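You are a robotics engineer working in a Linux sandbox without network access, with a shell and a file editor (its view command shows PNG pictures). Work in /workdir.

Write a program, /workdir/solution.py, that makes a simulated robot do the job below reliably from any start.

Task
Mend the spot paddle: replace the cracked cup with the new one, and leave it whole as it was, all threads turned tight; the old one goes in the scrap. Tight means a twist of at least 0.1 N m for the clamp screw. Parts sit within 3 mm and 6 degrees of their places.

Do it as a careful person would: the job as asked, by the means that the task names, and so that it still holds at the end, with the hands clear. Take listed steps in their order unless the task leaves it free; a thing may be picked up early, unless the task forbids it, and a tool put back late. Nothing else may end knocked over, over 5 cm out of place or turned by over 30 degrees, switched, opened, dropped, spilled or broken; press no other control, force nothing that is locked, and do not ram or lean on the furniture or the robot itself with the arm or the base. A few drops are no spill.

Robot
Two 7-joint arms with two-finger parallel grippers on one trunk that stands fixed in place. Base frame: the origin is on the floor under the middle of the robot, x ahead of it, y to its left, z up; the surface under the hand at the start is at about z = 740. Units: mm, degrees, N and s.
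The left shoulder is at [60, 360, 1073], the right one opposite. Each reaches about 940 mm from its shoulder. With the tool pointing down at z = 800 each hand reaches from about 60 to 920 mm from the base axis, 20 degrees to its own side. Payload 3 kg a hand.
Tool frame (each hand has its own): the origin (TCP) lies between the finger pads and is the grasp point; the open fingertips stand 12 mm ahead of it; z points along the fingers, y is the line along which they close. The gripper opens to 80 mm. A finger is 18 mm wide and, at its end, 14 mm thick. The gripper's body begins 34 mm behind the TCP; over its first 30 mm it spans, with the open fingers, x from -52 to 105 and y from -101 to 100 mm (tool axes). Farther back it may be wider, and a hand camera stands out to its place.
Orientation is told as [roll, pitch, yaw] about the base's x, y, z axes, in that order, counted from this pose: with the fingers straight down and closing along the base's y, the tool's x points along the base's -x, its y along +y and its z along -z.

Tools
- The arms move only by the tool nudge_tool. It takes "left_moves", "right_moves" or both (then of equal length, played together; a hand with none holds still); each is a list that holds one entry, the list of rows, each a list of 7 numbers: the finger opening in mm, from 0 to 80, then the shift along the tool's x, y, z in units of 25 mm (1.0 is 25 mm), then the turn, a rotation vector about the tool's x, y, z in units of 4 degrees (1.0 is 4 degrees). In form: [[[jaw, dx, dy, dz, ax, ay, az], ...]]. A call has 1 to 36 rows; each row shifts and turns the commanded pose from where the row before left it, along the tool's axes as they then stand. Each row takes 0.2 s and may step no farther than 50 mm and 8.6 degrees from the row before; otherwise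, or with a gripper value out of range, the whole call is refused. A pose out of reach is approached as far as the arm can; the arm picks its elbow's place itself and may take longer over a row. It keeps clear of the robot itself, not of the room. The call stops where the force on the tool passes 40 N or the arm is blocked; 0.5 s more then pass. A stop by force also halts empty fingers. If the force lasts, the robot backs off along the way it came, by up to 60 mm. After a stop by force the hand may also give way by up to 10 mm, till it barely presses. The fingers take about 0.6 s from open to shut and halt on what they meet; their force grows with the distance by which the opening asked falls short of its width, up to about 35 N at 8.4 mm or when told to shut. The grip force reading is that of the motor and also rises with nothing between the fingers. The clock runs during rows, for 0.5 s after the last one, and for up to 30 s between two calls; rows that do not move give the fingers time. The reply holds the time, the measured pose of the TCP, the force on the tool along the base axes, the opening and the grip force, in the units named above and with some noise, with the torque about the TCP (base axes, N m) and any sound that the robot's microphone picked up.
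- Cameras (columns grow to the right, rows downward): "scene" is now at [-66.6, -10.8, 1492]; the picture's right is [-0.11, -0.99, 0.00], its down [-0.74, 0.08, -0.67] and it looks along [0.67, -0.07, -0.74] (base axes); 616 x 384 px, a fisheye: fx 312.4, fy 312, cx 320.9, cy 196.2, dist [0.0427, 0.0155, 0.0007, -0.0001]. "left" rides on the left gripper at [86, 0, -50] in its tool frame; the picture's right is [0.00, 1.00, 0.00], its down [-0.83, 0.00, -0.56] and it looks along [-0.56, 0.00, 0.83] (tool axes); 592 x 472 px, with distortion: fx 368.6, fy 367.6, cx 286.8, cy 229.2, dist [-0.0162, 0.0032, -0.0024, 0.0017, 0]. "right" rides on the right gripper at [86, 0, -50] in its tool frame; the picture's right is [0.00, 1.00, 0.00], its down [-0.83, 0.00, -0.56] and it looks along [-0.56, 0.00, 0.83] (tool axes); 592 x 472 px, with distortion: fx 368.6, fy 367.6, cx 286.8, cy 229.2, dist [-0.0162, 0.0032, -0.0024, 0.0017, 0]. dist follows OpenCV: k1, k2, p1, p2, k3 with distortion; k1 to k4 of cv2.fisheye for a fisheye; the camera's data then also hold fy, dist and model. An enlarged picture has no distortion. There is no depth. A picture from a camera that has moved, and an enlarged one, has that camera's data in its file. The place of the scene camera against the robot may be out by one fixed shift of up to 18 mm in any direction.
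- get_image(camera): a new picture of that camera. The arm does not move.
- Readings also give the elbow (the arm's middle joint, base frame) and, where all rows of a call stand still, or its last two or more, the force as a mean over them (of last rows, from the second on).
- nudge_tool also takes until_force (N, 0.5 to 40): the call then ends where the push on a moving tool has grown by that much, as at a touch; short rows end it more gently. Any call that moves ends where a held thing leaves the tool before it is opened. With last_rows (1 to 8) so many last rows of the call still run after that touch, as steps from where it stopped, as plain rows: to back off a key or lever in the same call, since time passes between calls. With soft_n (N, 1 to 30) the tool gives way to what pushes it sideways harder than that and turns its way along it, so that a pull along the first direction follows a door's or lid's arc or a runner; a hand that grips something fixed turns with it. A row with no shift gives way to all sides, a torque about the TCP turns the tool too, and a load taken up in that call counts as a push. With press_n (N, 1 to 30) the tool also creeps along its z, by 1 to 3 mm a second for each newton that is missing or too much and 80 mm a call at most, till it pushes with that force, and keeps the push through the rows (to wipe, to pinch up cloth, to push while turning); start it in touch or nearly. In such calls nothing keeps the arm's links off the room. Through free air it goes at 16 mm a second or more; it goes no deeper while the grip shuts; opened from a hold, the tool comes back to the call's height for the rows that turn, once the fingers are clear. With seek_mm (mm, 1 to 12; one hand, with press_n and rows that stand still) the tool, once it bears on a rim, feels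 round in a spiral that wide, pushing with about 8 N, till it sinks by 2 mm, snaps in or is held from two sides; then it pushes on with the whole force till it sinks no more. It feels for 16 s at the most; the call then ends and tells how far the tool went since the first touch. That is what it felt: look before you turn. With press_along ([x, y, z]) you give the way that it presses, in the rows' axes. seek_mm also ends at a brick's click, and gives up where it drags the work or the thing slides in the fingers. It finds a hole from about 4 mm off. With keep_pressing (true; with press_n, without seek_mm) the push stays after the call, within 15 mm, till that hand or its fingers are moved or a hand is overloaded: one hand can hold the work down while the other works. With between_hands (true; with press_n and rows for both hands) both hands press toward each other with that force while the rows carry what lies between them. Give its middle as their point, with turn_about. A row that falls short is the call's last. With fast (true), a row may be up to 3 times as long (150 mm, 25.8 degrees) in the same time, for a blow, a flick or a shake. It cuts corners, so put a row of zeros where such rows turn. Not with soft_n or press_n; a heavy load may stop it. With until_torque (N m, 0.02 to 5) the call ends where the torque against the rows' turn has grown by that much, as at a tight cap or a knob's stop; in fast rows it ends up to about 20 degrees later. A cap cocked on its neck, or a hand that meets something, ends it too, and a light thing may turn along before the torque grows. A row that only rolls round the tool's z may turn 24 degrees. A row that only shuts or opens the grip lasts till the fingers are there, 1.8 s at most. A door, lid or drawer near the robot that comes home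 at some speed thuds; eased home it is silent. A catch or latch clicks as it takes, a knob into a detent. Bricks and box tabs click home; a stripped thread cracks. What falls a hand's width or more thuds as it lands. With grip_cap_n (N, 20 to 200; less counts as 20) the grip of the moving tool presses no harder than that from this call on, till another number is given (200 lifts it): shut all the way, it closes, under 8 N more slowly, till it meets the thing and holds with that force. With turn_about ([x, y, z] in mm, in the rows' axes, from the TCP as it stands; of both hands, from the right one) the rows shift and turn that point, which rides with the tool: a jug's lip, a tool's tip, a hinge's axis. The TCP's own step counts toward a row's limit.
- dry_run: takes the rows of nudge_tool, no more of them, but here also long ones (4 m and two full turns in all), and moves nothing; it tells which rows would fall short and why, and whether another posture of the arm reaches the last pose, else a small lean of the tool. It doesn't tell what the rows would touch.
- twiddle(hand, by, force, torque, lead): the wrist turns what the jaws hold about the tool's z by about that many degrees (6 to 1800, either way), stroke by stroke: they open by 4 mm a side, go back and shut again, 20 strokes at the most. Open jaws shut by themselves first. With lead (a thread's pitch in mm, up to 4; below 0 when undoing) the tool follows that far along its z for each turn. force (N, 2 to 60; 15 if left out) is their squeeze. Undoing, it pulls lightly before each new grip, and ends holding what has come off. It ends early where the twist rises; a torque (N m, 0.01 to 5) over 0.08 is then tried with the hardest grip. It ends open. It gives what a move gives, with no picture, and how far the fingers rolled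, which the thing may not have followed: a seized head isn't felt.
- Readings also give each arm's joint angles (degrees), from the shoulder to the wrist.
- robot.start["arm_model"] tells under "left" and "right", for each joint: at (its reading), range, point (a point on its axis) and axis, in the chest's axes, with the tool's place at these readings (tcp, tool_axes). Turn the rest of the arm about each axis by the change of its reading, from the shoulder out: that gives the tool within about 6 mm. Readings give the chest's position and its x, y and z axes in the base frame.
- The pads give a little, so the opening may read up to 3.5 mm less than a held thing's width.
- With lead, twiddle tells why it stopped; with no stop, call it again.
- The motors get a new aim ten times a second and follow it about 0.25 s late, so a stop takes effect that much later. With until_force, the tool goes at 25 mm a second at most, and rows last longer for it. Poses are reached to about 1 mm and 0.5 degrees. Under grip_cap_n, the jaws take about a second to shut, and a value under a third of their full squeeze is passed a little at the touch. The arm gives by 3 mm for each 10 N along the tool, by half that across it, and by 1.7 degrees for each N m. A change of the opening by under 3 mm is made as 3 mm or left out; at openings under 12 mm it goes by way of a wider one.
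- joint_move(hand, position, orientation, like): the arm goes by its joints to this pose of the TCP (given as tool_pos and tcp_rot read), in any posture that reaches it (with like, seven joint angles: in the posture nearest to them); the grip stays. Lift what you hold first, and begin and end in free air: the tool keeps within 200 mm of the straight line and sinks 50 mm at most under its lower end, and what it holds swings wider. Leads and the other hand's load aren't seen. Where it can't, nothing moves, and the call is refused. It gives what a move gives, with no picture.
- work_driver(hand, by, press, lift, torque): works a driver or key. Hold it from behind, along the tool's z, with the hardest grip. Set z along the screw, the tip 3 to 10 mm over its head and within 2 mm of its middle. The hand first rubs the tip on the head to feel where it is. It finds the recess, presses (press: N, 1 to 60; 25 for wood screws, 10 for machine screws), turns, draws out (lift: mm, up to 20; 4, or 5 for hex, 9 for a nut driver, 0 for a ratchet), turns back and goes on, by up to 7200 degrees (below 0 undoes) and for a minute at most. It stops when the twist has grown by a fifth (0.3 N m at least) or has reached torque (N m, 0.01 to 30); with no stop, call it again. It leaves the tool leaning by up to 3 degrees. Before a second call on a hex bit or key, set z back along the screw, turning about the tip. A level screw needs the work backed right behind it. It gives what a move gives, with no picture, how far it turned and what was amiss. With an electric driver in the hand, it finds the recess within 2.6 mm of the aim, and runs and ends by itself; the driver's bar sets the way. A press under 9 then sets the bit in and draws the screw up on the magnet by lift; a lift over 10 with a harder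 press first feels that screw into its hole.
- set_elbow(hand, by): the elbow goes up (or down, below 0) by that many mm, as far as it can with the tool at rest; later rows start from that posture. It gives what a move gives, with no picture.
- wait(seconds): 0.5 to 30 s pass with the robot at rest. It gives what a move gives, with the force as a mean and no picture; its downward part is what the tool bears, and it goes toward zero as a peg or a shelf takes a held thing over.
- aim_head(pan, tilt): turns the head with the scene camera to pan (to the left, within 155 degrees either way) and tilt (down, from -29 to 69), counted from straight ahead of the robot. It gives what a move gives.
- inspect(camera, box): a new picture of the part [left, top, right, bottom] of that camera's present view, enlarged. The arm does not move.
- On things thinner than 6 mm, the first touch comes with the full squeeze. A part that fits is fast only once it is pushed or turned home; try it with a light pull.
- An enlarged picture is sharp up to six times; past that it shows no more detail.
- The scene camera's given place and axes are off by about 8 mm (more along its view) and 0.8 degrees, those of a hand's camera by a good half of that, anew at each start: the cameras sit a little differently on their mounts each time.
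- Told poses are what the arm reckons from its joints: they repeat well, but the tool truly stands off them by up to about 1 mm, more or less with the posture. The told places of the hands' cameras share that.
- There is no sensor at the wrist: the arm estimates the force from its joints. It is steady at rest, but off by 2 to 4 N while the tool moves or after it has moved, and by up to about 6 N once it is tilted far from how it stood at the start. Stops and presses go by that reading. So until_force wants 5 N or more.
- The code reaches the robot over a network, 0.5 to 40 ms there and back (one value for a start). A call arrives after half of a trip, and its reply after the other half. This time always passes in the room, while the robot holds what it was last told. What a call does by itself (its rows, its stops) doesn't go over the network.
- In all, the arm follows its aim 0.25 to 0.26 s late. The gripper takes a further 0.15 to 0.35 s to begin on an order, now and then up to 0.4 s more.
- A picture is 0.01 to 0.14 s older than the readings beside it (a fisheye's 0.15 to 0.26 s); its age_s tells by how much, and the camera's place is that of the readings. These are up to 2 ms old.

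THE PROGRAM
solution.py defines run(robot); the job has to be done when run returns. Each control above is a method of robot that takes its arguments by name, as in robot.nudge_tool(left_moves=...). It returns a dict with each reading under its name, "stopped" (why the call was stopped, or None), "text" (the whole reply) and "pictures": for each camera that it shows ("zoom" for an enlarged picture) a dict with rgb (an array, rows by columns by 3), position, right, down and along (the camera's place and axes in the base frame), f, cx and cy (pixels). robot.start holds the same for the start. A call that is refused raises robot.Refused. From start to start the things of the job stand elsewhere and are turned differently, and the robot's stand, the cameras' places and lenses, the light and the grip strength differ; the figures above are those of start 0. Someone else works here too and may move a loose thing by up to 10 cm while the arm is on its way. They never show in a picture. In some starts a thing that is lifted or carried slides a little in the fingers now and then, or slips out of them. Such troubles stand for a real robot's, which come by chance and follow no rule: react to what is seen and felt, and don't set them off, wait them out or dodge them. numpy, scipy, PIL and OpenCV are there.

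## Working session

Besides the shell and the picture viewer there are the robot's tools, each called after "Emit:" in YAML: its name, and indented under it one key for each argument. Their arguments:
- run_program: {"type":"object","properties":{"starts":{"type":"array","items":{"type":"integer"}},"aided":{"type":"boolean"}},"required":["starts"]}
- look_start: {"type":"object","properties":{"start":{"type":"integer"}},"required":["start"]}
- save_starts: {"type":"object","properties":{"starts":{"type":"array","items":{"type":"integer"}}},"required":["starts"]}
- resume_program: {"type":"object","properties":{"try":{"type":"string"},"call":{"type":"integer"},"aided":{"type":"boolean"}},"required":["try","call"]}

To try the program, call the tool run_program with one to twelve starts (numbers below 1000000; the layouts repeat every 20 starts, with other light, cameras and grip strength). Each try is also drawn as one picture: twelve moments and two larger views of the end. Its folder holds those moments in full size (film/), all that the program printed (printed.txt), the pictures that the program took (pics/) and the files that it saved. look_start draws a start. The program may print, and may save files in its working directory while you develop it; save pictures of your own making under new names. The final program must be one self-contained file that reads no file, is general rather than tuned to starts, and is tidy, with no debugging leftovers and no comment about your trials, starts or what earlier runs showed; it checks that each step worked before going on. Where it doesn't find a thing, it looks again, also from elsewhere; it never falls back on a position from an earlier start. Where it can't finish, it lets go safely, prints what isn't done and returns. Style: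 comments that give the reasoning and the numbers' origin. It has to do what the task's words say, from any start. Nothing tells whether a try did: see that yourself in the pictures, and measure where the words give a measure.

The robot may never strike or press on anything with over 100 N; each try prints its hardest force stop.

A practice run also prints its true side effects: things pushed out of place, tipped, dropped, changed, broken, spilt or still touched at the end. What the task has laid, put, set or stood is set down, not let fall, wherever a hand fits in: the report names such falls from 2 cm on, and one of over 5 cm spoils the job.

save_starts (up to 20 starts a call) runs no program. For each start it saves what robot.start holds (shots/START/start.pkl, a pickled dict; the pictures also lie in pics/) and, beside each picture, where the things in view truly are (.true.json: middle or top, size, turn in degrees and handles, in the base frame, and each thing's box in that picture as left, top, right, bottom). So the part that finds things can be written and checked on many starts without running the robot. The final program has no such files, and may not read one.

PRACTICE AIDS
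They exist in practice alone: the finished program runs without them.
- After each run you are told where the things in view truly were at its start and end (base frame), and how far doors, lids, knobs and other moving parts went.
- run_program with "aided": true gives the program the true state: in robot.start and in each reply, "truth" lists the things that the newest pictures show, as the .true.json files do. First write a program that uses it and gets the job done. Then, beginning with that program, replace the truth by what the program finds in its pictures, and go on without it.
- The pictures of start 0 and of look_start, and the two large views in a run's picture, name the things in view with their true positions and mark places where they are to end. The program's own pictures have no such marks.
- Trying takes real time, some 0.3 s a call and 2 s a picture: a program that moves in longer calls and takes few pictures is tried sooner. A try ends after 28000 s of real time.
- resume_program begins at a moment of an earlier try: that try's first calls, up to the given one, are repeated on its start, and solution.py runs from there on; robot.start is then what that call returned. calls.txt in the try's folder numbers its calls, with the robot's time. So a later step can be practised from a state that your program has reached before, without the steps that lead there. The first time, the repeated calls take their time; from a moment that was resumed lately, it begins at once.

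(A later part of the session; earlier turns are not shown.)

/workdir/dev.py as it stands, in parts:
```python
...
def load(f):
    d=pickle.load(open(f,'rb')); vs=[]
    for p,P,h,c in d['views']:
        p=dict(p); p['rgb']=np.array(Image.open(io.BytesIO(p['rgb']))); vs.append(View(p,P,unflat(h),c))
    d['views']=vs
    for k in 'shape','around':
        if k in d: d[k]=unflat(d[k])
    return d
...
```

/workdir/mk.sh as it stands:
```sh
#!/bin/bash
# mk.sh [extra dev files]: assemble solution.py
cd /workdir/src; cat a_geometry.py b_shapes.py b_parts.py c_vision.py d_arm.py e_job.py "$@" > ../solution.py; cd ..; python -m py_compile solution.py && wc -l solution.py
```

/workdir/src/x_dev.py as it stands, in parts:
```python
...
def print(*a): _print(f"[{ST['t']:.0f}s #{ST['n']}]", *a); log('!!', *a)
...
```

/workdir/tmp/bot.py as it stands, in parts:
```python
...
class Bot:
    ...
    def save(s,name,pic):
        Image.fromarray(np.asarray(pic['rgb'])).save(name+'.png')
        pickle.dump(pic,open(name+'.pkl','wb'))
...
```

View /workdir/runs/057_start536/film.png

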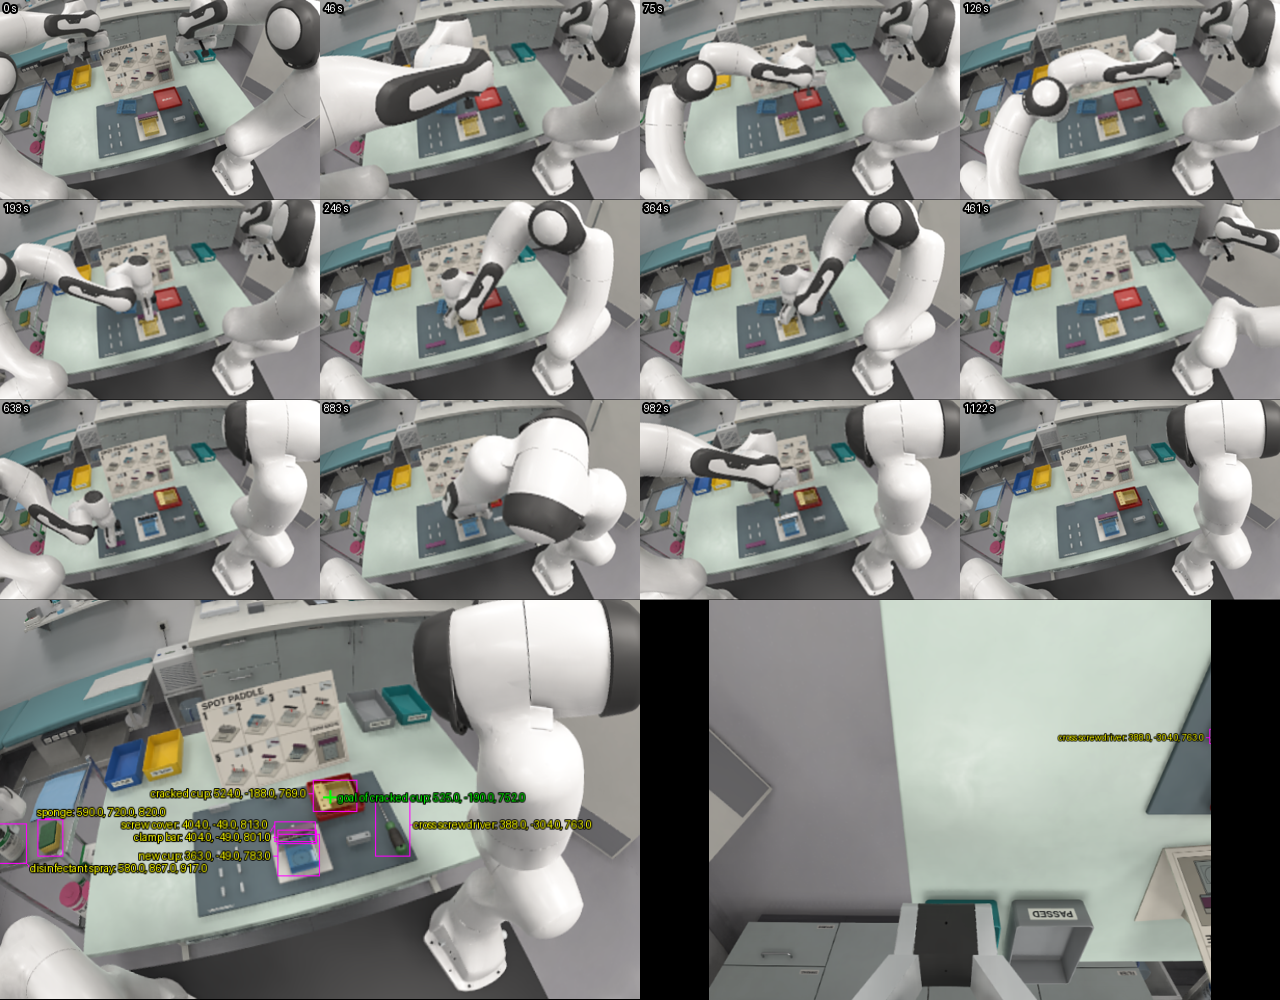

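View /workdir/runs/057_start522/film.png

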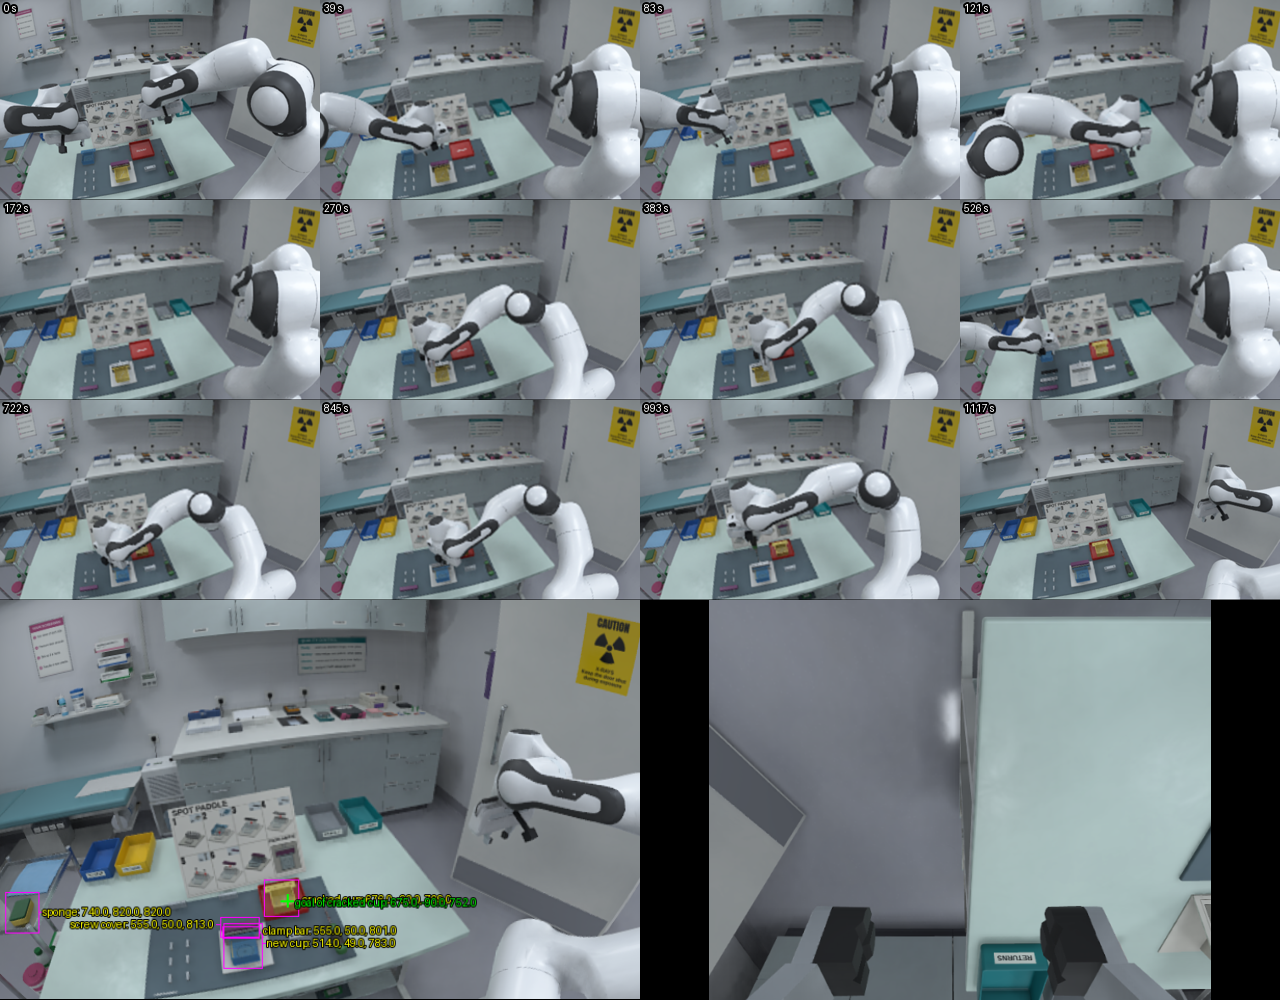

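View /workdir/runs/057_start535/film.png

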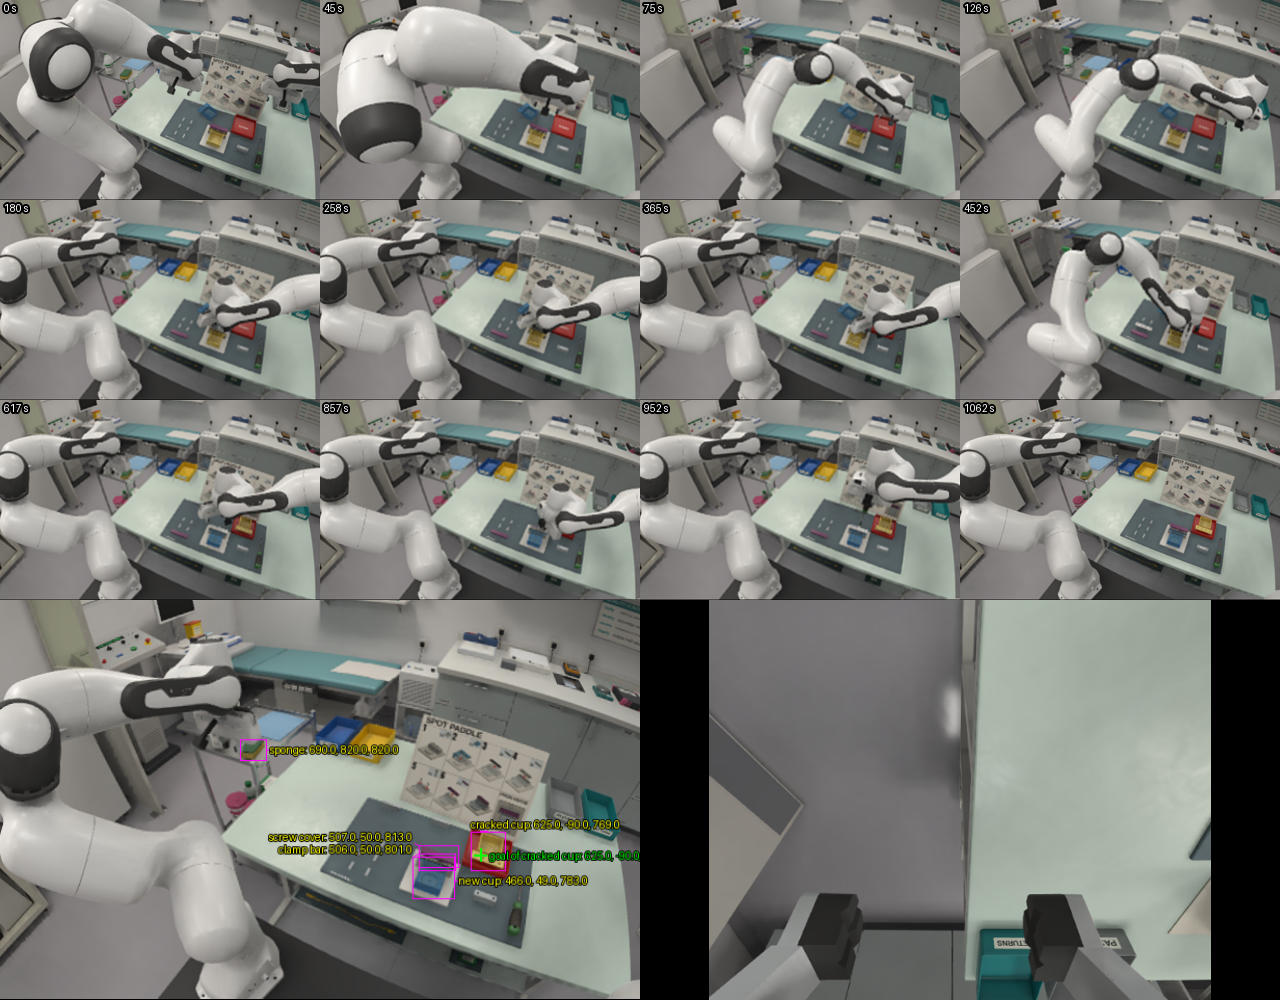

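```bash
cd /workdir && md5sum solution.py old/final_c.py; ls runs/057_start535; head -3 runs/057_start535/calls.txt | cut -c1-250; grep -n -i -B3 -A3 "passed\|force" runs/057_start535/calls.txt | cut -c1-220 | grep -i -B2 -A2 "passed\|limit" | head -20; for s in 522 536; do grep -n -i "thud\|left the tool" runs/057_start$s/calls.txt | cut -c1-220; done
```

```text
042c8d000c1022e0c9f4a56f5c7e48c0  solution.py
042c8d000c1022e0c9f4a56f5c7e48c0  old/final_c.py
calls.txt
film
film.png
pics
printed.txt
solution.py
1 2.8 s nudge_tool
2 5.5 s nudge_tool
3 5.6 s get_image
```

Emit:
run_program:
  starts: [544,546,548,549,551,552,554,557]
  aided: false

```text
start 544: the program ran to its end; ended at 1087 s after 536 calls; force stops 0; side effects: none; picture: runs/058_start544/film.png
truly, at the start (base frame, mm): new cup middle [669.0, 193.0, 765.0], turned -109.0 degrees; rubber pad strip middle [505.0, -100.0, 794.0], turned -90.0 degrees; clamp bar middle [505.0, -100.0, 801.0], turned -90.0 degrees; screw cover middle [505.0, -100.0, 813.0], turned -90.0 degrees; cracked cup middle [464.0, -100.0, 783.0], turned -90.0 degrees; scrap top [625.0, -240.0, 752.0], turned -90.0 degrees; cross screwdriver middle [485.0, -358.0, 763.0], turned 0.0 degrees; red scrap tray middle [625.0, -240.0, 760.0], turned -90.0 degrees; paddle carrier middle [477.0, -100.0, 780.0], turned -90.0 degrees; spot paddle board middle [535.0, -100.0, 756.0], turned -90.0 degrees; spot paddle leaflet middle [861.0, -134.0, 873.0], turned -95.0 degrees
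truly, at the end (base frame, mm): new cup middle [465.0, -100.0, 783.0], turned -89.0 degrees; rubber pad strip middle [505.0, -99.0, 794.0], turned -89.0 degrees; clamp bar middle [505.0, -98.0, 801.0], turned -89.0 degrees; clamp screw middle [505.0, -135.0, 796.0], turned 78.0 degrees; screw cover middle [505.0, -99.0, 813.0], turned -89.0 degrees; cracked cup middle [626.0, -240.0, 769.0], turned 0.0 degrees; scrap top [625.0, -240.0, 752.0], turned -90.0 degrees; sponge middle [690.0, 670.0, 820.0]; disinfectant spray middle [680.0, 817.0, 917.0], turned 0.0 degrees; cross screwdriver middle [487.0, -357.0, 763.0], turned -1.0 degrees
The paddle is mended.

start 546: the program ran to its end; ended at 1071 s after 531 calls; force stops 0; side effects: none; picture: runs/058_start546/film.png
truly, at the start (base frame, mm): new cup middle [597.0, 69.0, 765.0], turned -128.0 degrees; clamp bar middle [455.0, -50.0, 801.0], turned -90.0 degrees; screw cover middle [455.0, -50.0, 813.0], turned -90.0 degrees; cracked cup middle [414.0, -50.0, 783.0], turned -90.0 degrees; scrap top [575.0, -190.0, 752.0], turned -90.0 degrees; red scrap tray middle [575.0, -190.0, 760.0], turned -90.0 degrees; spot paddle leaflet middle [797.0, -92.0, 873.0], turned -86.0 degrees; cross screwdriver middle [435.0, -308.0, 763.0], turned 0.0 degrees; spot paddle board middle [485.0, -50.0, 756.0], turned -90.0 degrees; paddle carrier middle [427.0, -50.0, 780.0], turned -90.0 degrees
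truly, at the end (base frame, mm): new cup middle [415.0, -51.0, 783.0], turned -90.0 degrees; rubber pad strip middle [455.0, -50.0, 794.0], turned -90.0 degrees; clamp bar middle [455.0, -50.0, 801.0], turned -90.0 degrees; clamp screw middle [455.0, -86.0, 796.0], turned 106.0 degrees; screw cover middle [455.0, -50.0, 813.0], turned -90.0 degrees; cracked cup middle [576.0, -190.0, 769.0], turned -90.0 degrees; scrap top [575.0, -190.0, 752.0], turned -90.0 degrees; sponge middle [640.0, 720.0, 820.0]; disinfectant spray middle [630.0, 867.0, 917.0], turned 0.0 degrees; cross screwdriver middle [439.0, -306.0, 763.0], turned -1.0 degrees
The paddle is mended.

start 548: the program ran to its end; ended at 1063 s after 526 calls; force stops 0; side effects: none; picture: runs/058_start548/film.png
truly, at the start (base frame, mm): new cup middle [647.0, 48.0, 765.0], turned -126.0 degrees; rubber pad strip middle [505.0, -100.0, 794.0], turned -90.0 degrees; clamp bar middle [505.0, -100.0, 801.0], turned -90.0 degrees; screw cover middle [505.0, -100.0, 813.0], turned -90.0 degrees; cracked cup middle [464.0, -100.0, 783.0], turned -90.0 degrees; scrap top [625.0, -240.0, 752.0], turned -90.0 degrees; red scrap tray middle [625.0, -240.0, 760.0], turned -90.0 degrees; cross screwdriver middle [485.0, -358.0, 763.0], turned 0.0 degrees; paddle carrier middle [477.0, -100.0, 780.0], turned -90.0 degrees; spot paddle board middle [535.0, -100.0, 756.0], turned -90.0 degrees; spot paddle leaflet middle [836.0, -73.0, 873.0], turned -90.0 degrees
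truly, at the end (base frame, mm): new cup middle [465.0, -101.0, 783.0], turned -89.0 degrees; rubber pad strip middle [505.0, -100.0, 794.0], turned -89.0 degrees; clamp bar middle [505.0, -100.0, 801.0], turned -89.0 degrees; clamp screw middle [505.0, -135.0, 796.0], turned 114.0 degrees; screw cover middle [505.0, -99.0, 813.0], turned -89.0 degrees; cracked cup middle [625.0, -240.0, 769.0], turned 180.0 degrees; scrap top [625.0, -240.0, 752.0], turned -90.0 degrees; disinfectant spray trigger middle [680.0, 780.0, 979.0], turned to -0.0 degrees (shut 0.0, open 22.0); sponge middle [690.0, 670.0, 820.0]; disinfectant spray middle [680.0, 817.0, 917.0], turned 0.0 degrees; cross screwdriver middle [489.0, -356.0, 763.0], turned -1.0 degrees
truly, parts that move: disinfectant spray trigger turns from 0 (shut) to 22 (open) degrees: -0 at the start, -0 to -0 on the way, -0 at the end
The paddle is mended.

start 549: the program ran to its end; ended at 1054 s after 521 calls; force stops 0; side effects: none; picture: runs/058_start549/film.png
truly, at the start (base frame, mm): new cup middle [595.0, 200.0, 765.0], turned -90.0 degrees; rubber pad strip middle [455.0, 0.0, 794.0], turned -90.0 degrees; clamp bar middle [455.0, 0.0, 801.0], turned -90.0 degrees; screw cover middle [455.0, 0.0, 813.0], turned -90.0 degrees; cracked cup middle [414.0, 0.0, 783.0], turned -90.0 degrees; scrap top [575.0, -140.0, 752.0], turned -90.0 degrees; cross screwdriver middle [435.0, -258.0, 763.0], turned 0.0 degrees; paddle carrier middle [427.0, 0.0, 780.0], turned -90.0 degrees; spot paddle board middle [485.0, 0.0, 756.0], turned -90.0 degrees; red scrap tray middle [575.0, -140.0, 760.0], turned -90.0 degrees; spot paddle leaflet middle [779.0, -4.0, 873.0], turned -92.0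 degrees
truly, at the end (base frame, mm): new cup middle [415.0, 0.0, 783.0], turned -89.0 degrees; rubber pad strip middle [455.0, 1.0, 794.0], turned -89.0 degrees; clamp bar middle [455.0, 1.0, 801.0], turned -89.0 degrees; clamp screw middle [455.0, 37.0, 796.0], turned 24.0 degrees; clamp screw middle [455.0, -35.0, 796.0], turned 138.0 degrees; screw cover middle [455.0, 1.0, 813.0], turned -89.0 degrees; cracked cup middle [573.0, -140.0, 769.0], turned 90.0 degrees; scrap top [575.0, -140.0, 752.0], turned -90.0 degrees; sponge middle [640.0, 770.0, 820.0]; disinfectant spray middle [630.0, 917.0, 917.0], turned 0.0 degrees
truly, parts that move: disinfectant spray trigger turns from 0 (shut) to 22 (open) degrees: -0 at the start, -0 to -0 on the way, -0 at the end
The paddle is mended.

start 551: the program ran to its end; ended at 521 s after 238 calls; force stops 1, the hardest at 40 N; side effects: none; picture: runs/058_start551/film.png
truly, at the start (base frame, mm): new cup middle [545.0, 150.0, 765.0], turned -90.0 degrees; rubber pad strip middle [405.0, -50.0, 794.0], turned -90.0 degrees; clamp bar middle [405.0, -50.0, 801.0], turned -90.0 degrees; screw cover middle [405.0, -50.0, 813.0], turned -90.0 degrees; cracked cup middle [364.0, -50.0, 783.0], turned -90.0 degrees; scrap top [525.0, -190.0, 752.0], turned -90.0 degrees; red scrap tray middle [525.0, -190.0, 760.0], turned -90.0 degrees; cross screwdriver middle [385.0, -308.0, 763.0], turned 0.0 degrees; paddle carrier middle [377.0, -50.0, 780.0], turned -90.0 degrees; spot paddle board middle [435.0, -50.0, 756.0], turned -90.0 degrees; spot paddle leaflet middle [733.0, -25.0, 873.0], turned -93.0 degrees
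truly, at the end (base frame, mm): new cup middle [544.0, 150.0, 765.0], turned -90.0 degrees; rubber pad strip middle [404.0, -50.0, 794.0], turned -90.0 degrees; clamp bar middle [404.0, -50.0, 801.0], turned -90.0 degrees; clamp screw middle [365.0, -185.0, 763.0], turned 135.0 degrees; clamp screw middle [365.0, -229.0, 763.0], turned 135.0 degrees; screw cover middle [313.0, 139.0, 762.0], turned -90.0 degrees; cracked cup middle [363.0, -50.0, 783.0], turned -90.0 degrees; scrap top [525.0, -190.0, 752.0], turned -90.0 degrees; cross screwdriver middle [385.0, -308.0, 763.0], turned 0.0 degrees; red scrap tray middle [525.0, -190.0, 760.0], turned -90.0 degrees; paddle carrier middle [376.0, -50.0, 780.0], turned -90.0 degrees; spot paddle board middle [435.0, -50.0, 756.0], turned -90.0 degrees; sponge middle [590.0, 720.0, 820.0]; disinfectant spray middle [580.0, 867.0, 917.0], turned 0.0 degrees
truly, parts that move: disinfectant spray trigger turns from 0 (shut) to 22 (open) degrees: -0 at the start, -0 to -0 on the way, -0 at the end
Trying again: the hand did not get to the clamp bar.
Trying again: the hand did not get to the clamp bar.
Trying again: the hand did not get to the clamp bar.
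Trying again: the hand did not get to the clamp bar.
Trying again: the hand did not get to the clamp bar.
Trying again: the hand did not get to the clamp bar.
Trying again: the hand did not get to the clamp bar.
Trying again: the hand did not get to the clamp bar.
Trying again: the hand did not get to the clamp bar.
Trying again: the hand did not get to the clamp bar.
Trying again: the hand did not get to the clamp bar.
Trying again: the hand did not get to the clamp bar.
Giving up: the clamp bar could not be put in its place. Not done: take the clamp bar off; take the pad strip off; scrap the cracked cup; fit the new cup; fit the pad strip; fit the clamp bar; run the left screw in; run the right screw in; tighten the screws; press the cover on.

start 552: the program ran to its end; ended at 1089 s after 526 calls; force stops 0; side effects: none; picture: runs/058_start552/film.png
truly, at the start (base frame, mm): new cup middle [535.0, 118.0, 765.0], turned -173.0 degrees; rubber pad strip middle [405.0, 0.0, 794.0], turned -90.0 degrees; clamp bar middle [405.0, 0.0, 801.0], turned -90.0 degrees; screw cover middle [405.0, 0.0, 813.0], turned -90.0 degrees; cracked cup middle [364.0, 0.0, 783.0], turned -90.0 degrees; scrap top [525.0, -140.0, 752.0], turned -90.0 degrees; red scrap tray middle [525.0, -140.0, 760.0], turned -90.0 degrees; cross screwdriver middle [385.0, -258.0, 763.0], turned 0.0 degrees; paddle carrier middle [377.0, 0.0, 780.0], turned -90.0 degrees; spot paddle board middle [435.0, 0.0, 756.0], turned -90.0 degrees; spot paddle leaflet middle [760.0, -50.0, 873.0], turned -87.0 degrees
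truly, at the end (base frame, mm): new cup middle [365.0, -2.0, 783.0], turned -89.0 degrees; rubber pad strip middle [406.0, 0.0, 794.0], turned -89.0 degrees; clamp bar middle [406.0, 0.0, 801.0], turned -90.0 degrees; clamp screw middle [405.0, -37.0, 796.0], turned 103.0 degrees; screw cover middle [406.0, -1.0, 813.0], turned -90.0 degrees; cracked cup middle [525.0, -140.0, 769.0], turned 90.0 degrees; scrap top [525.0, -140.0, 752.0], turned -90.0 degrees; sponge middle [590.0, 770.0, 820.0]; disinfectant spray middle [580.0, 917.0, 917.0], turned 0.0 degrees
The paddle is mended.

start 554: the program ran to its end; ended at 1058 s after 517 calls; force stops 0; side effects: none; picture: runs/058_start554/film.png
truly, at the start (base frame, mm): new cup middle [645.0, 200.0, 765.0], turned -90.0 degrees; rubber pad strip middle [505.0, 0.0, 794.0], turned -90.0 degrees; clamp bar middle [505.0, 0.0, 801.0], turned -90.0 degrees; screw cover middle [505.0, 0.0, 813.0], turned -90.0 degrees; cracked cup middle [464.0, 0.0, 783.0], turned -90.0 degrees; scrap top [625.0, -140.0, 752.0], turned -90.0 degrees; paddle carrier middle [477.0, 0.0, 780.0], turned -90.0 degrees; spot paddle board middle [535.0, 0.0, 756.0], turned -90.0 degrees; cross screwdriver middle [485.0, -258.0, 763.0], turned 0.0 degrees; red scrap tray middle [625.0, -140.0, 760.0], turned -90.0 degrees; spot paddle leaflet middle [862.0, -47.0, 873.0], turned -80.0 degrees
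truly, at the end (base frame, mm): new cup middle [465.0, 0.0, 783.0], turned -90.0 degrees; rubber pad strip middle [505.0, 0.0, 794.0], turned -90.0 degrees; clamp bar middle [505.0, 0.0, 801.0], turned -89.0 degrees; clamp screw middle [505.0, -36.0, 796.0], turned 113.0 degrees; screw cover middle [505.0, 0.0, 813.0], turned -91.0 degrees; cracked cup middle [626.0, -140.0, 769.0], turned -90.0 degrees; scrap top [625.0, -140.0, 752.0], turned -90.0 degrees; sponge middle [690.0, 770.0, 820.0]; disinfectant spray middle [680.0, 917.0, 917.0], turned 0.0 degrees
truly, parts that move: disinfectant spray trigger turns from 0 (shut) to 22 (open) degrees: -0 at the start, -0 to -0 on the way, -0 at the end
The paddle is mended.

start 557: the program ran to its end; ended at 1100 s after 529 calls; force stops 0; side effects: none; picture: runs/058_start557/film.png
truly, at the start (base frame, mm): new cup middle [628.0, 41.0, 765.0], turned 81.0 degrees; rubber pad strip middle [505.0, -100.0, 794.0], turned -90.0 degrees; clamp bar middle [505.0, -100.0, 801.0], turned -90.0 degrees; screw cover middle [505.0, -100.0, 813.0], turned -90.0 degrees; cracked cup middle [465.0, -100.0, 783.0], turned -90.0 degrees; scrap top [625.0, -240.0, 752.0], turned -90.0 degrees; cross screwdriver middle [485.0, -358.0, 763.0], turned 0.0 degrees; red scrap tray middle [625.0, -240.0, 760.0], turned -90.0 degrees; paddle carrier middle [477.0, -100.0, 780.0], turned -90.0 degrees; spot paddle board middle [535.0, -100.0, 756.0], turned -90.0 degrees; spot paddle leaflet middle [866.0, -147.0, 873.0], turned -95.0 degrees
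truly, at the end (base frame, mm): new cup middle [465.0, -99.0, 783.0], turned -88.0 degrees; rubber pad strip middle [505.0, -98.0, 794.0], turned -88.0 degrees; clamp bar middle [505.0, -98.0, 801.0], turned -88.0 degrees; clamp screw middle [505.0, -134.0, 796.0], turned 90.0 degrees; screw cover middle [505.0, -98.0, 813.0], turned -89.0 degrees; cracked cup middle [627.0, -240.0, 769.0], turned 90.0 degrees; scrap top [625.0, -240.0, 752.0], turned -90.0 degrees; disinfectant spray trigger middle [680.0, 780.0, 979.0], turned to -0.0 degrees (shut 0.0, open 22.0); sponge middle [690.0, 670.0, 820.0]; disinfectant spray middle [680.0, 817.0, 917.0], turned 0.0 degrees; cross screwdriver middle [486.0, -356.0, 763.0], turned -2.0 degrees
truly, parts that move: disinfectant spray trigger turns from 0 (shut) to 22 (open) degrees: -0 at the start, -0 to -0 on the way, -0 at the end
The paddle is mended.
```

View /workdir/runs/058_start551/film.png

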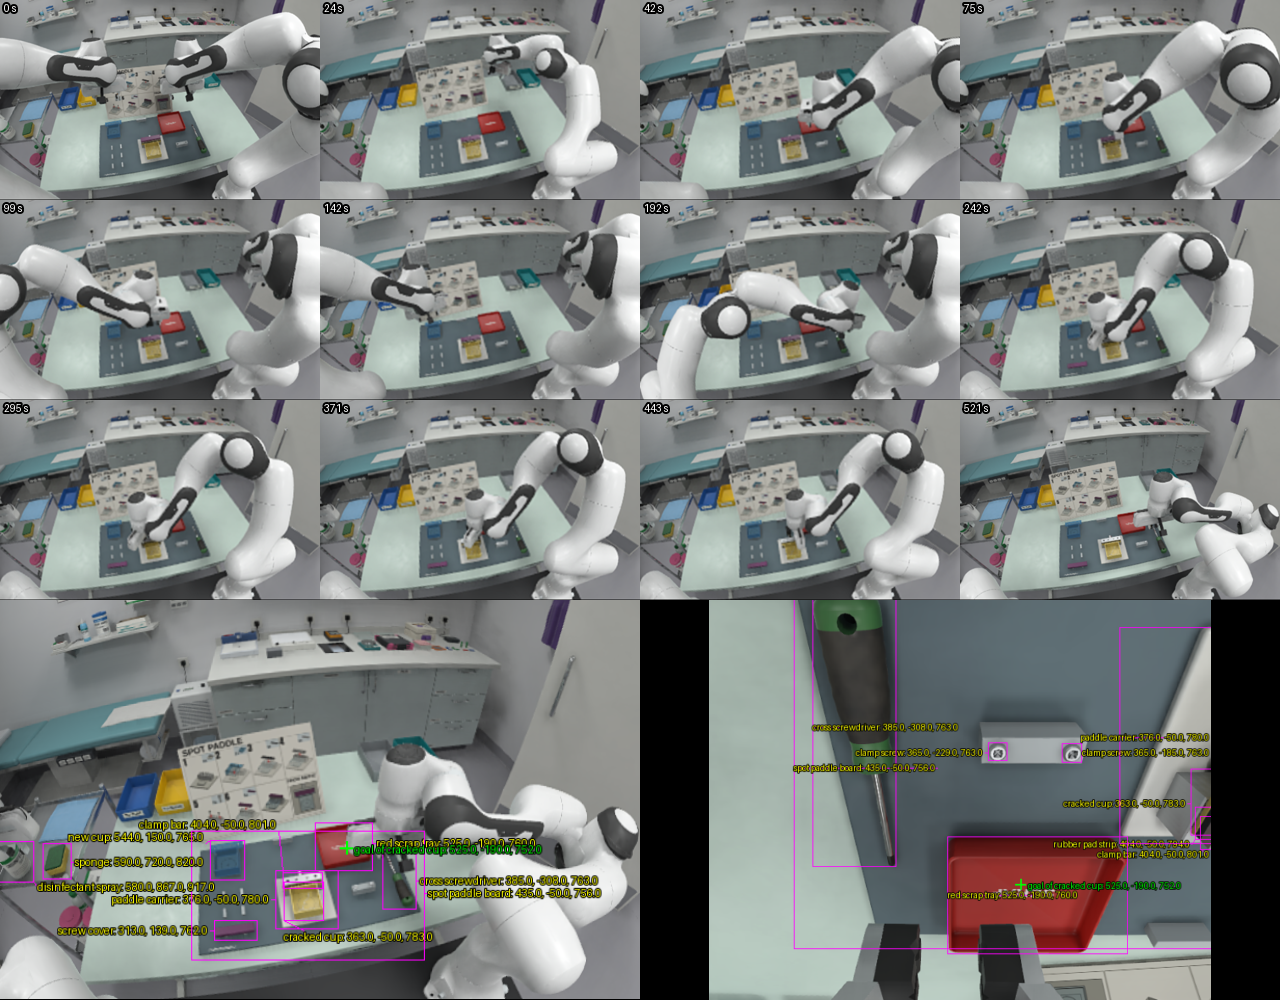

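```bash
cd /workdir; md5sum solution.py old/final_c.py; sed -n 155,240p runs/058_start551/calls.txt | cut -c1-200; ls runs/058_start551/pics | tail -20
```

```text
042c8d000c1022e0c9f4a56f5c7e48c0  solution.py
042c8d000c1022e0c9f4a56f5c7e48c0  old/final_c.py
155 352.9 s nudge_tool
156 353.7 s nudge_tool
157 357.7 s nudge_tool
158 358.8 s nudge_tool
159 359.5 s nudge_tool
160 360.6 s nudge_tool
161 370.7 s nudge_tool
162 380.8 s nudge_tool
163 391.0 s nudge_tool
164 400.7 s nudge_tool
165 410.2 s nudge_tool
166 420.5 s nudge_tool
167 430.4 s nudge_tool
168 431.3 s nudge_tool
169 432.3 s nudge_tool
170 433.4 s nudge_tool
171 434.7 s nudge_tool
172 437.0 s nudge_tool
173 437.0 s get_image
174 438.5 s nudge_tool
175 441.0 s nudge_tool
176 442.0 s nudge_tool
177 443.1 s nudge_tool
178 444.0 s nudge_tool
179 444.9 s nudge_tool
180 445.9 s nudge_tool
181 446.8 s nudge_tool
182 450.6 s nudge_tool
183 450.6 s inspect
184 451.0 s get_image
185 452.3 s nudge_tool
186 453.2 s nudge_tool
187 456.7 s nudge_tool
188 457.8 s nudge_tool
189 459.2 s nudge_tool
190 463.0 s nudge_tool
191 463.1 s get_image
192 465.9 s nudge_tool
193 466.6 s nudge_tool
194 467.9 s nudge_tool
195 468.3 s get_image
196 468.5 s get_image
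197 472.7 s nudge_tool
198 472.7 s get_image
199 472.7 s get_image
200 478.5 s get_image
201 478.5 s get_image
202 478.6 s get_image
203 481.5 s get_image
204 482.8 s nudge_tool
205 484.1 s nudge_tool
206 484.5 s get_image
207 485.8 s nudge_tool
208 487.1 s nudge_tool
209 487.5 s get_image
210 488.8 s nudge_tool
211 490.1 s nudge_tool
212 490.5 s get_image
213 491.9 s nudge_tool
214 493.2 s nudge_tool
215 493.6 s get_image
216 494.9 s nudge_tool
217 496.2 s nudge_tool
218 496.6 s get_image
219 497.8 s nudge_tool
220 499.2 s nudge_tool
221 499.6 s get_image
222 500.8 s nudge_tool
223 502.2 s nudge_tool
224 502.5 s get_image
225 503.9 s nudge_tool
226 505.2 s nudge_tool
227 505.6 s get_image
228 506.8 s nudge_tool
229 508.2 s nudge_tool
230 508.6 s get_image
231 509.9 s nudge_tool
232 511.2 s nudge_tool
233 511.6 s get_image
234 512.9 s nudge_tool
235 514.2 s nudge_tool
236 514.9 s nudge_tool
237 516.2 s nudge_tool
238 520.5 s nudge_tool
242_left.json
242_left.png
245_left.json
245_left.png
248_left.json
248_left.png
252_left.json
252_left.png
255_left.json
255_left.png
258_left.json
258_left.png
261_left.json
261_left.png
264_left.json
264_left.png
267_left.json
267_left.png
270_left.json
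270_left.png
```

```bash
cd /workdir && cat > src/z_test.py <<'EOF'


def run(robot):
    s = robot.start
    for h in 'left', 'right':
        print(h, s[h + '_tool_pos'], s[h + '_tcp_rot'], s[h + '_joint angles'], s[h + '_elbow'])
    print(s.get('stopped'), '|', s.get('text', '')[:900])
    print([(j['range']) for j in s['arm_model']['right']['joints']] if 'arm_model' in s and 'joints' in s['arm_model']['right'] else list(s))
EOF
./mk.sh z_test.py; sed -n 1,45p runs/058_start551/calls.txt | tr '\n' ';'; python - <<'EOF'
import pickle,glob
f=sorted(glob.glob('shots/*/start.pkl'))[0]; s=pickle.load(open(f,'rb')); print(s['arm_model']['right'])
EOF
```

```text
1534 solution.py
1 3.6 s nudge_tool;2 5.9 s nudge_tool;3 5.9 s get_image;4 12.4 s nudge_tool;5 14.5 s nudge_tool;6 15.7 s nudge_tool;7 17.8 s nudge_tool;8 17.8 s get_image;9 21.0 s nudge_tool;10 21.0 s get_image;11 24.1 s nudge_tool;12 24.1 s get_image;13 30.1 s nudge_tool;14 30.1 s get_image;15 35.4 s nudge_tool;16 35.4 s get_image;17 38.5 s nudge_tool;18 38.5 s get_image;19 41.7 s nudge_tool;20 41.7 s get_image;21 48.3 s nudge_tool;22 48.3 s get_image;23 53.0 s nudge_tool;24 53.0 s get_image;25 56.1 s nudge_tool;26 56.2 s get_image;27 59.3 s nudge_tool;28 59.3 s get_image;29 66.6 s nudge_tool;30 66.6 s get_image;31 71.5 s nudge_tool;32 71.6 s get_image;33 74.7 s nudge_tool;34 74.7 s get_image;35 77.9 s nudge_tool;36 77.9 s get_image;37 84.2 s nudge_tool;38 88.4 s nudge_tool;39 88.4 s get_image;40 93.1 s nudge_tool;41 93.1 s get_image;42 96.2 s nudge_tool;43 96.3 s get_image;44 99.4 s nudge_tool;45 99.4 s get_image;{'at': [9.94, 8.89, 4.46, 117.01, -0.84, 54.12, 14.85], 'range': [[-164.0, 164.0], [-99.0, 99.0], [-164.0, 164.0], [6.0, 174.0], [-164.0, 164.0], [-33.0, 179.0], [-209.0, 119.0]], 'point': [[60.0, -360.0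, 0.0], [60.0, -360.0, 0.0], [108.1, -351.6, 312.2], [187.0, -331.2, 299.5], [534.9, -240.4, 141.4], [534.9, -240.4, 141.4], [619.9, -217.8, 34.4]], 'axis': [[0.0, 0.0, 1.0], [-0.1726, 0.985, 0.0], [0.1521, 0.0267, 0.988], [-0.2477, 0.9688, 0.012], [0.7834, 0.2075, -0.5859], [-0.256, 0.9667, 0.0001], [0.0002, 0.0002, -1.0]], 'slides': [False, False, False, False, False, False, False], 'tcp': [620.0, -217.8, -65.6], 'tool_axes': [[-1.0, 0.0004, -0.0002], [0.0004, 1.0, 0.0002], [0.0002, 0.0002, -1.0]]}
```

Emit:
resume_program:
  try: "058_start551"
  call: 192

```text
start 551: the program ran to its end; ended at 466 s after 0 calls; force stops 1, the hardest at 40 N; side effects: none; picture: runs/059_start551/film.png
truly, at the start (base frame, mm): new cup middle [545.0, 150.0, 765.0], turned -90.0 degrees; rubber pad strip middle [405.0, -50.0, 794.0], turned -90.0 degrees; clamp bar middle [405.0, -50.0, 801.0], turned -90.0 degrees; screw cover middle [405.0, -50.0, 813.0], turned -90.0 degrees; cracked cup middle [364.0, -50.0, 783.0], turned -90.0 degrees; scrap top [525.0, -190.0, 752.0], turned -90.0 degrees; red scrap tray middle [525.0, -190.0, 760.0], turned -90.0 degrees; cross screwdriver middle [385.0, -308.0, 763.0], turned 0.0 degrees; paddle carrier middle [377.0, -50.0, 780.0], turned -90.0 degrees; spot paddle board middle [435.0, -50.0, 756.0], turned -90.0 degrees; spot paddle leaflet middle [733.0, -25.0, 873.0], turned -93.0 degrees
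truly, at the end (base frame, mm): new cup middle [544.0, 150.0, 765.0], turned -90.0 degrees; rubber pad strip middle [404.0, -50.0, 794.0], turned -90.0 degrees; clamp bar middle [404.0, -50.0, 801.0], turned -90.0 degrees; clamp screw middle [365.0, -185.0, 763.0], turned 135.0 degrees; clamp screw middle [365.0, -229.0, 763.0], turned 135.0 degrees; screw cover middle [313.0, 139.0, 762.0], turned -90.0 degrees; cracked cup middle [363.0, -50.0, 783.0], turned -90.0 degrees; scrap top [525.0, -190.0, 752.0], turned -90.0 degrees; cross screwdriver middle [385.0, -308.0, 763.0], turned 0.0 degrees; red scrap tray middle [525.0, -190.0, 760.0], turned -90.0 degrees; paddle carrier middle [376.0, -50.0, 780.0], turned -90.0 degrees; spot paddle board middle [435.0, -50.0, 756.0], turned -90.0 degrees; sponge middle [590.0, 720.0, 820.0]; disinfectant spray middle [580.0, 867.0, 917.0], turned 0.0 degrees
truly, parts that move: disinfectant spray trigger turns from 0 (shut) to 22 (open) degrees: -0 at the start, -0 to -0 on the way, -0 at the end
left [419.0, 620.1, 1049.7] [0.0, -0.2, -0.1] [-142.6, 43.8, 114.9, 137.1, -41.7, 70.5, -3.6] [-48.0, 537.0, 1324.9]
right [368.1, -257.3, 901.7] [0.0, 0.0, -0.2] [-89.5, 98.6, 96.6, 161.5, -86.5, 100.3, 72.0] [145.0, -673.0, 1035.0]
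None | time: 465.9
left_tool_pos: [419.0, 620.1, 1049.7]
left_tcp_rot: [0.0, -0.2, -0.1]
left_wrist_force: [-0.6, 0.9, -2.3]
left_wrist_torque: [-0.02, -0.08, 0.16]
left_finger_gap: 34.2
left_grasp_force: 0.0
left_joint angles: [-142.6, 43.8, 114.9, 137.1, -41.7, 70.5, -3.6]
left_elbow: [-48.0, 537.0, 1324.9]
right_tool_pos: [368.1, -257.3, 901.7]
right_tcp_rot: [0.0, 0.0, -0.2]
right_wrist_force: [0.6, 1.9, -0.8]
right_wrist_torque: [-0.09, 0.15, -0.11]
right_finger_gap: 17.7
right_grasp_force: 0.1
right_joint angles: [-89.5, 98.6, 96.6, 161.5, -86.5, 100.3, 72.0]
right_elbow: [145.0, -673.0, 1035.0]
right hand out of reach, approached as far as the arm can: row 4 (row 4: the arm would meet the robot's body; short by 8.0 mm and 0.0 degrees)
right joints allow a turn about the tool's z of: [40.0, -280.0]
chest position: [-0.1, -0.2, 1073.3]
chest axes: [[1.0, 0.0, 0.0001], [0.0, 1.0, 0.0002], [
['stopped', 'text', 'time', 'left_tool_pos', 'left_tcp_rot', 'left_wrist_force', 'left_wrist_torque', 'left_finger_gap', 'left_grasp_force', 'left_joint angles', 'left_elbow', 'right_tool_pos', 'right_tcp_rot', 'right_wrist_force', 'right_wrist_torque', 'right_finger_gap', 'right_grasp_force', 'right_joint angles', 'right_elbow', 'right hand out of reach, approached as far as the arm can', "right joints allow a turn about the tool's z of", 'chest position', 'chest axes', 'head pan, tilt', 'stops so far', 'pictures', 'arm_model']
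```

```bash
cd /workdir && cp old/final_c.py solution.py && ls runs/058_start551/pics | head -60 | tr '\n' ' ' && python - <<'EOF'
import glob,json
from PIL import Image
fs=sorted(glob.glob('runs/058_start551/pics/*_right.png'))[:17]
W=Image.new('RGB',(4*444,5*354))
for i,f in enumerate(fs):
    W.paste(Image.open(f).resize((444,354)),((i%4)*444,(i//4)*354))
    j=json.load(open(f[:-4]+'.json')); print(f[-13:], j.get('position'))
W.save('tmp/m551.png')
EOF
```

```text
000_left.json 000_left.png 000_right.json 000_right.png 000_scene.json 000_scene.png 004_right.json 004_right.png 011_right.json 011_right.png 013_right.json 013_right.png 016_right.json 016_right.png 019_right.json 019_right.png 022_right.json 022_right.png 024_right.json 024_right.png 027_right.json 027_right.png 030_right.json 030_right.png 032_right.json 032_right.png 035_right.json 035_right.png 037_right.json 037_right.png 040_right.json 040_right.png 042_right.json 042_right.png 045_right.json 045_right.png 047_right.json 047_right.png 051_left.json 051_left.png 054_left.json 054_left.png 056_left.json 056_left.png 059_left.json 059_left.png 062_left.json 062_left.png 064_left.json 064_left.png 067_left.json 067_left.png 069_left.json 069_left.png 072_left.json 072_left.png 074_left.json 074_left.png 076_left.json 076_left.png 000_right.png [395.1, -223.1, 1054.0]
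004_right.png [246.4, 1.0, 1120.7]
011_right.png [643.9, -213.3, 996.7]
013_right.png [710.1, -358.8, 954.0]
016_right.png [863.2, -345.7, 953.5]
019_right.png [296.4, 148.9, 1120.9]
022_right.png [248.7, -165.0, 953.5]
024_right.png [333.7, -294.1, 953.2]
027_right.png [467.8, -221.7, 952.8]
030_right.png [297.1, -150.5, 1119.3]
032_right.png [179.0, -66.2, 952.7]
035_right.png [309.0, -148.5, 952.3]
037_right.png [402.7, -25.6, 952.2]
040_right.png [147.1, -0.8, 1120.6]
042_right.png [292.0, -60.5, 953.4]
045_right.png [399.2, -171.2, 953.4]
047_right.png [518.6, -75.6, 953.2]
```

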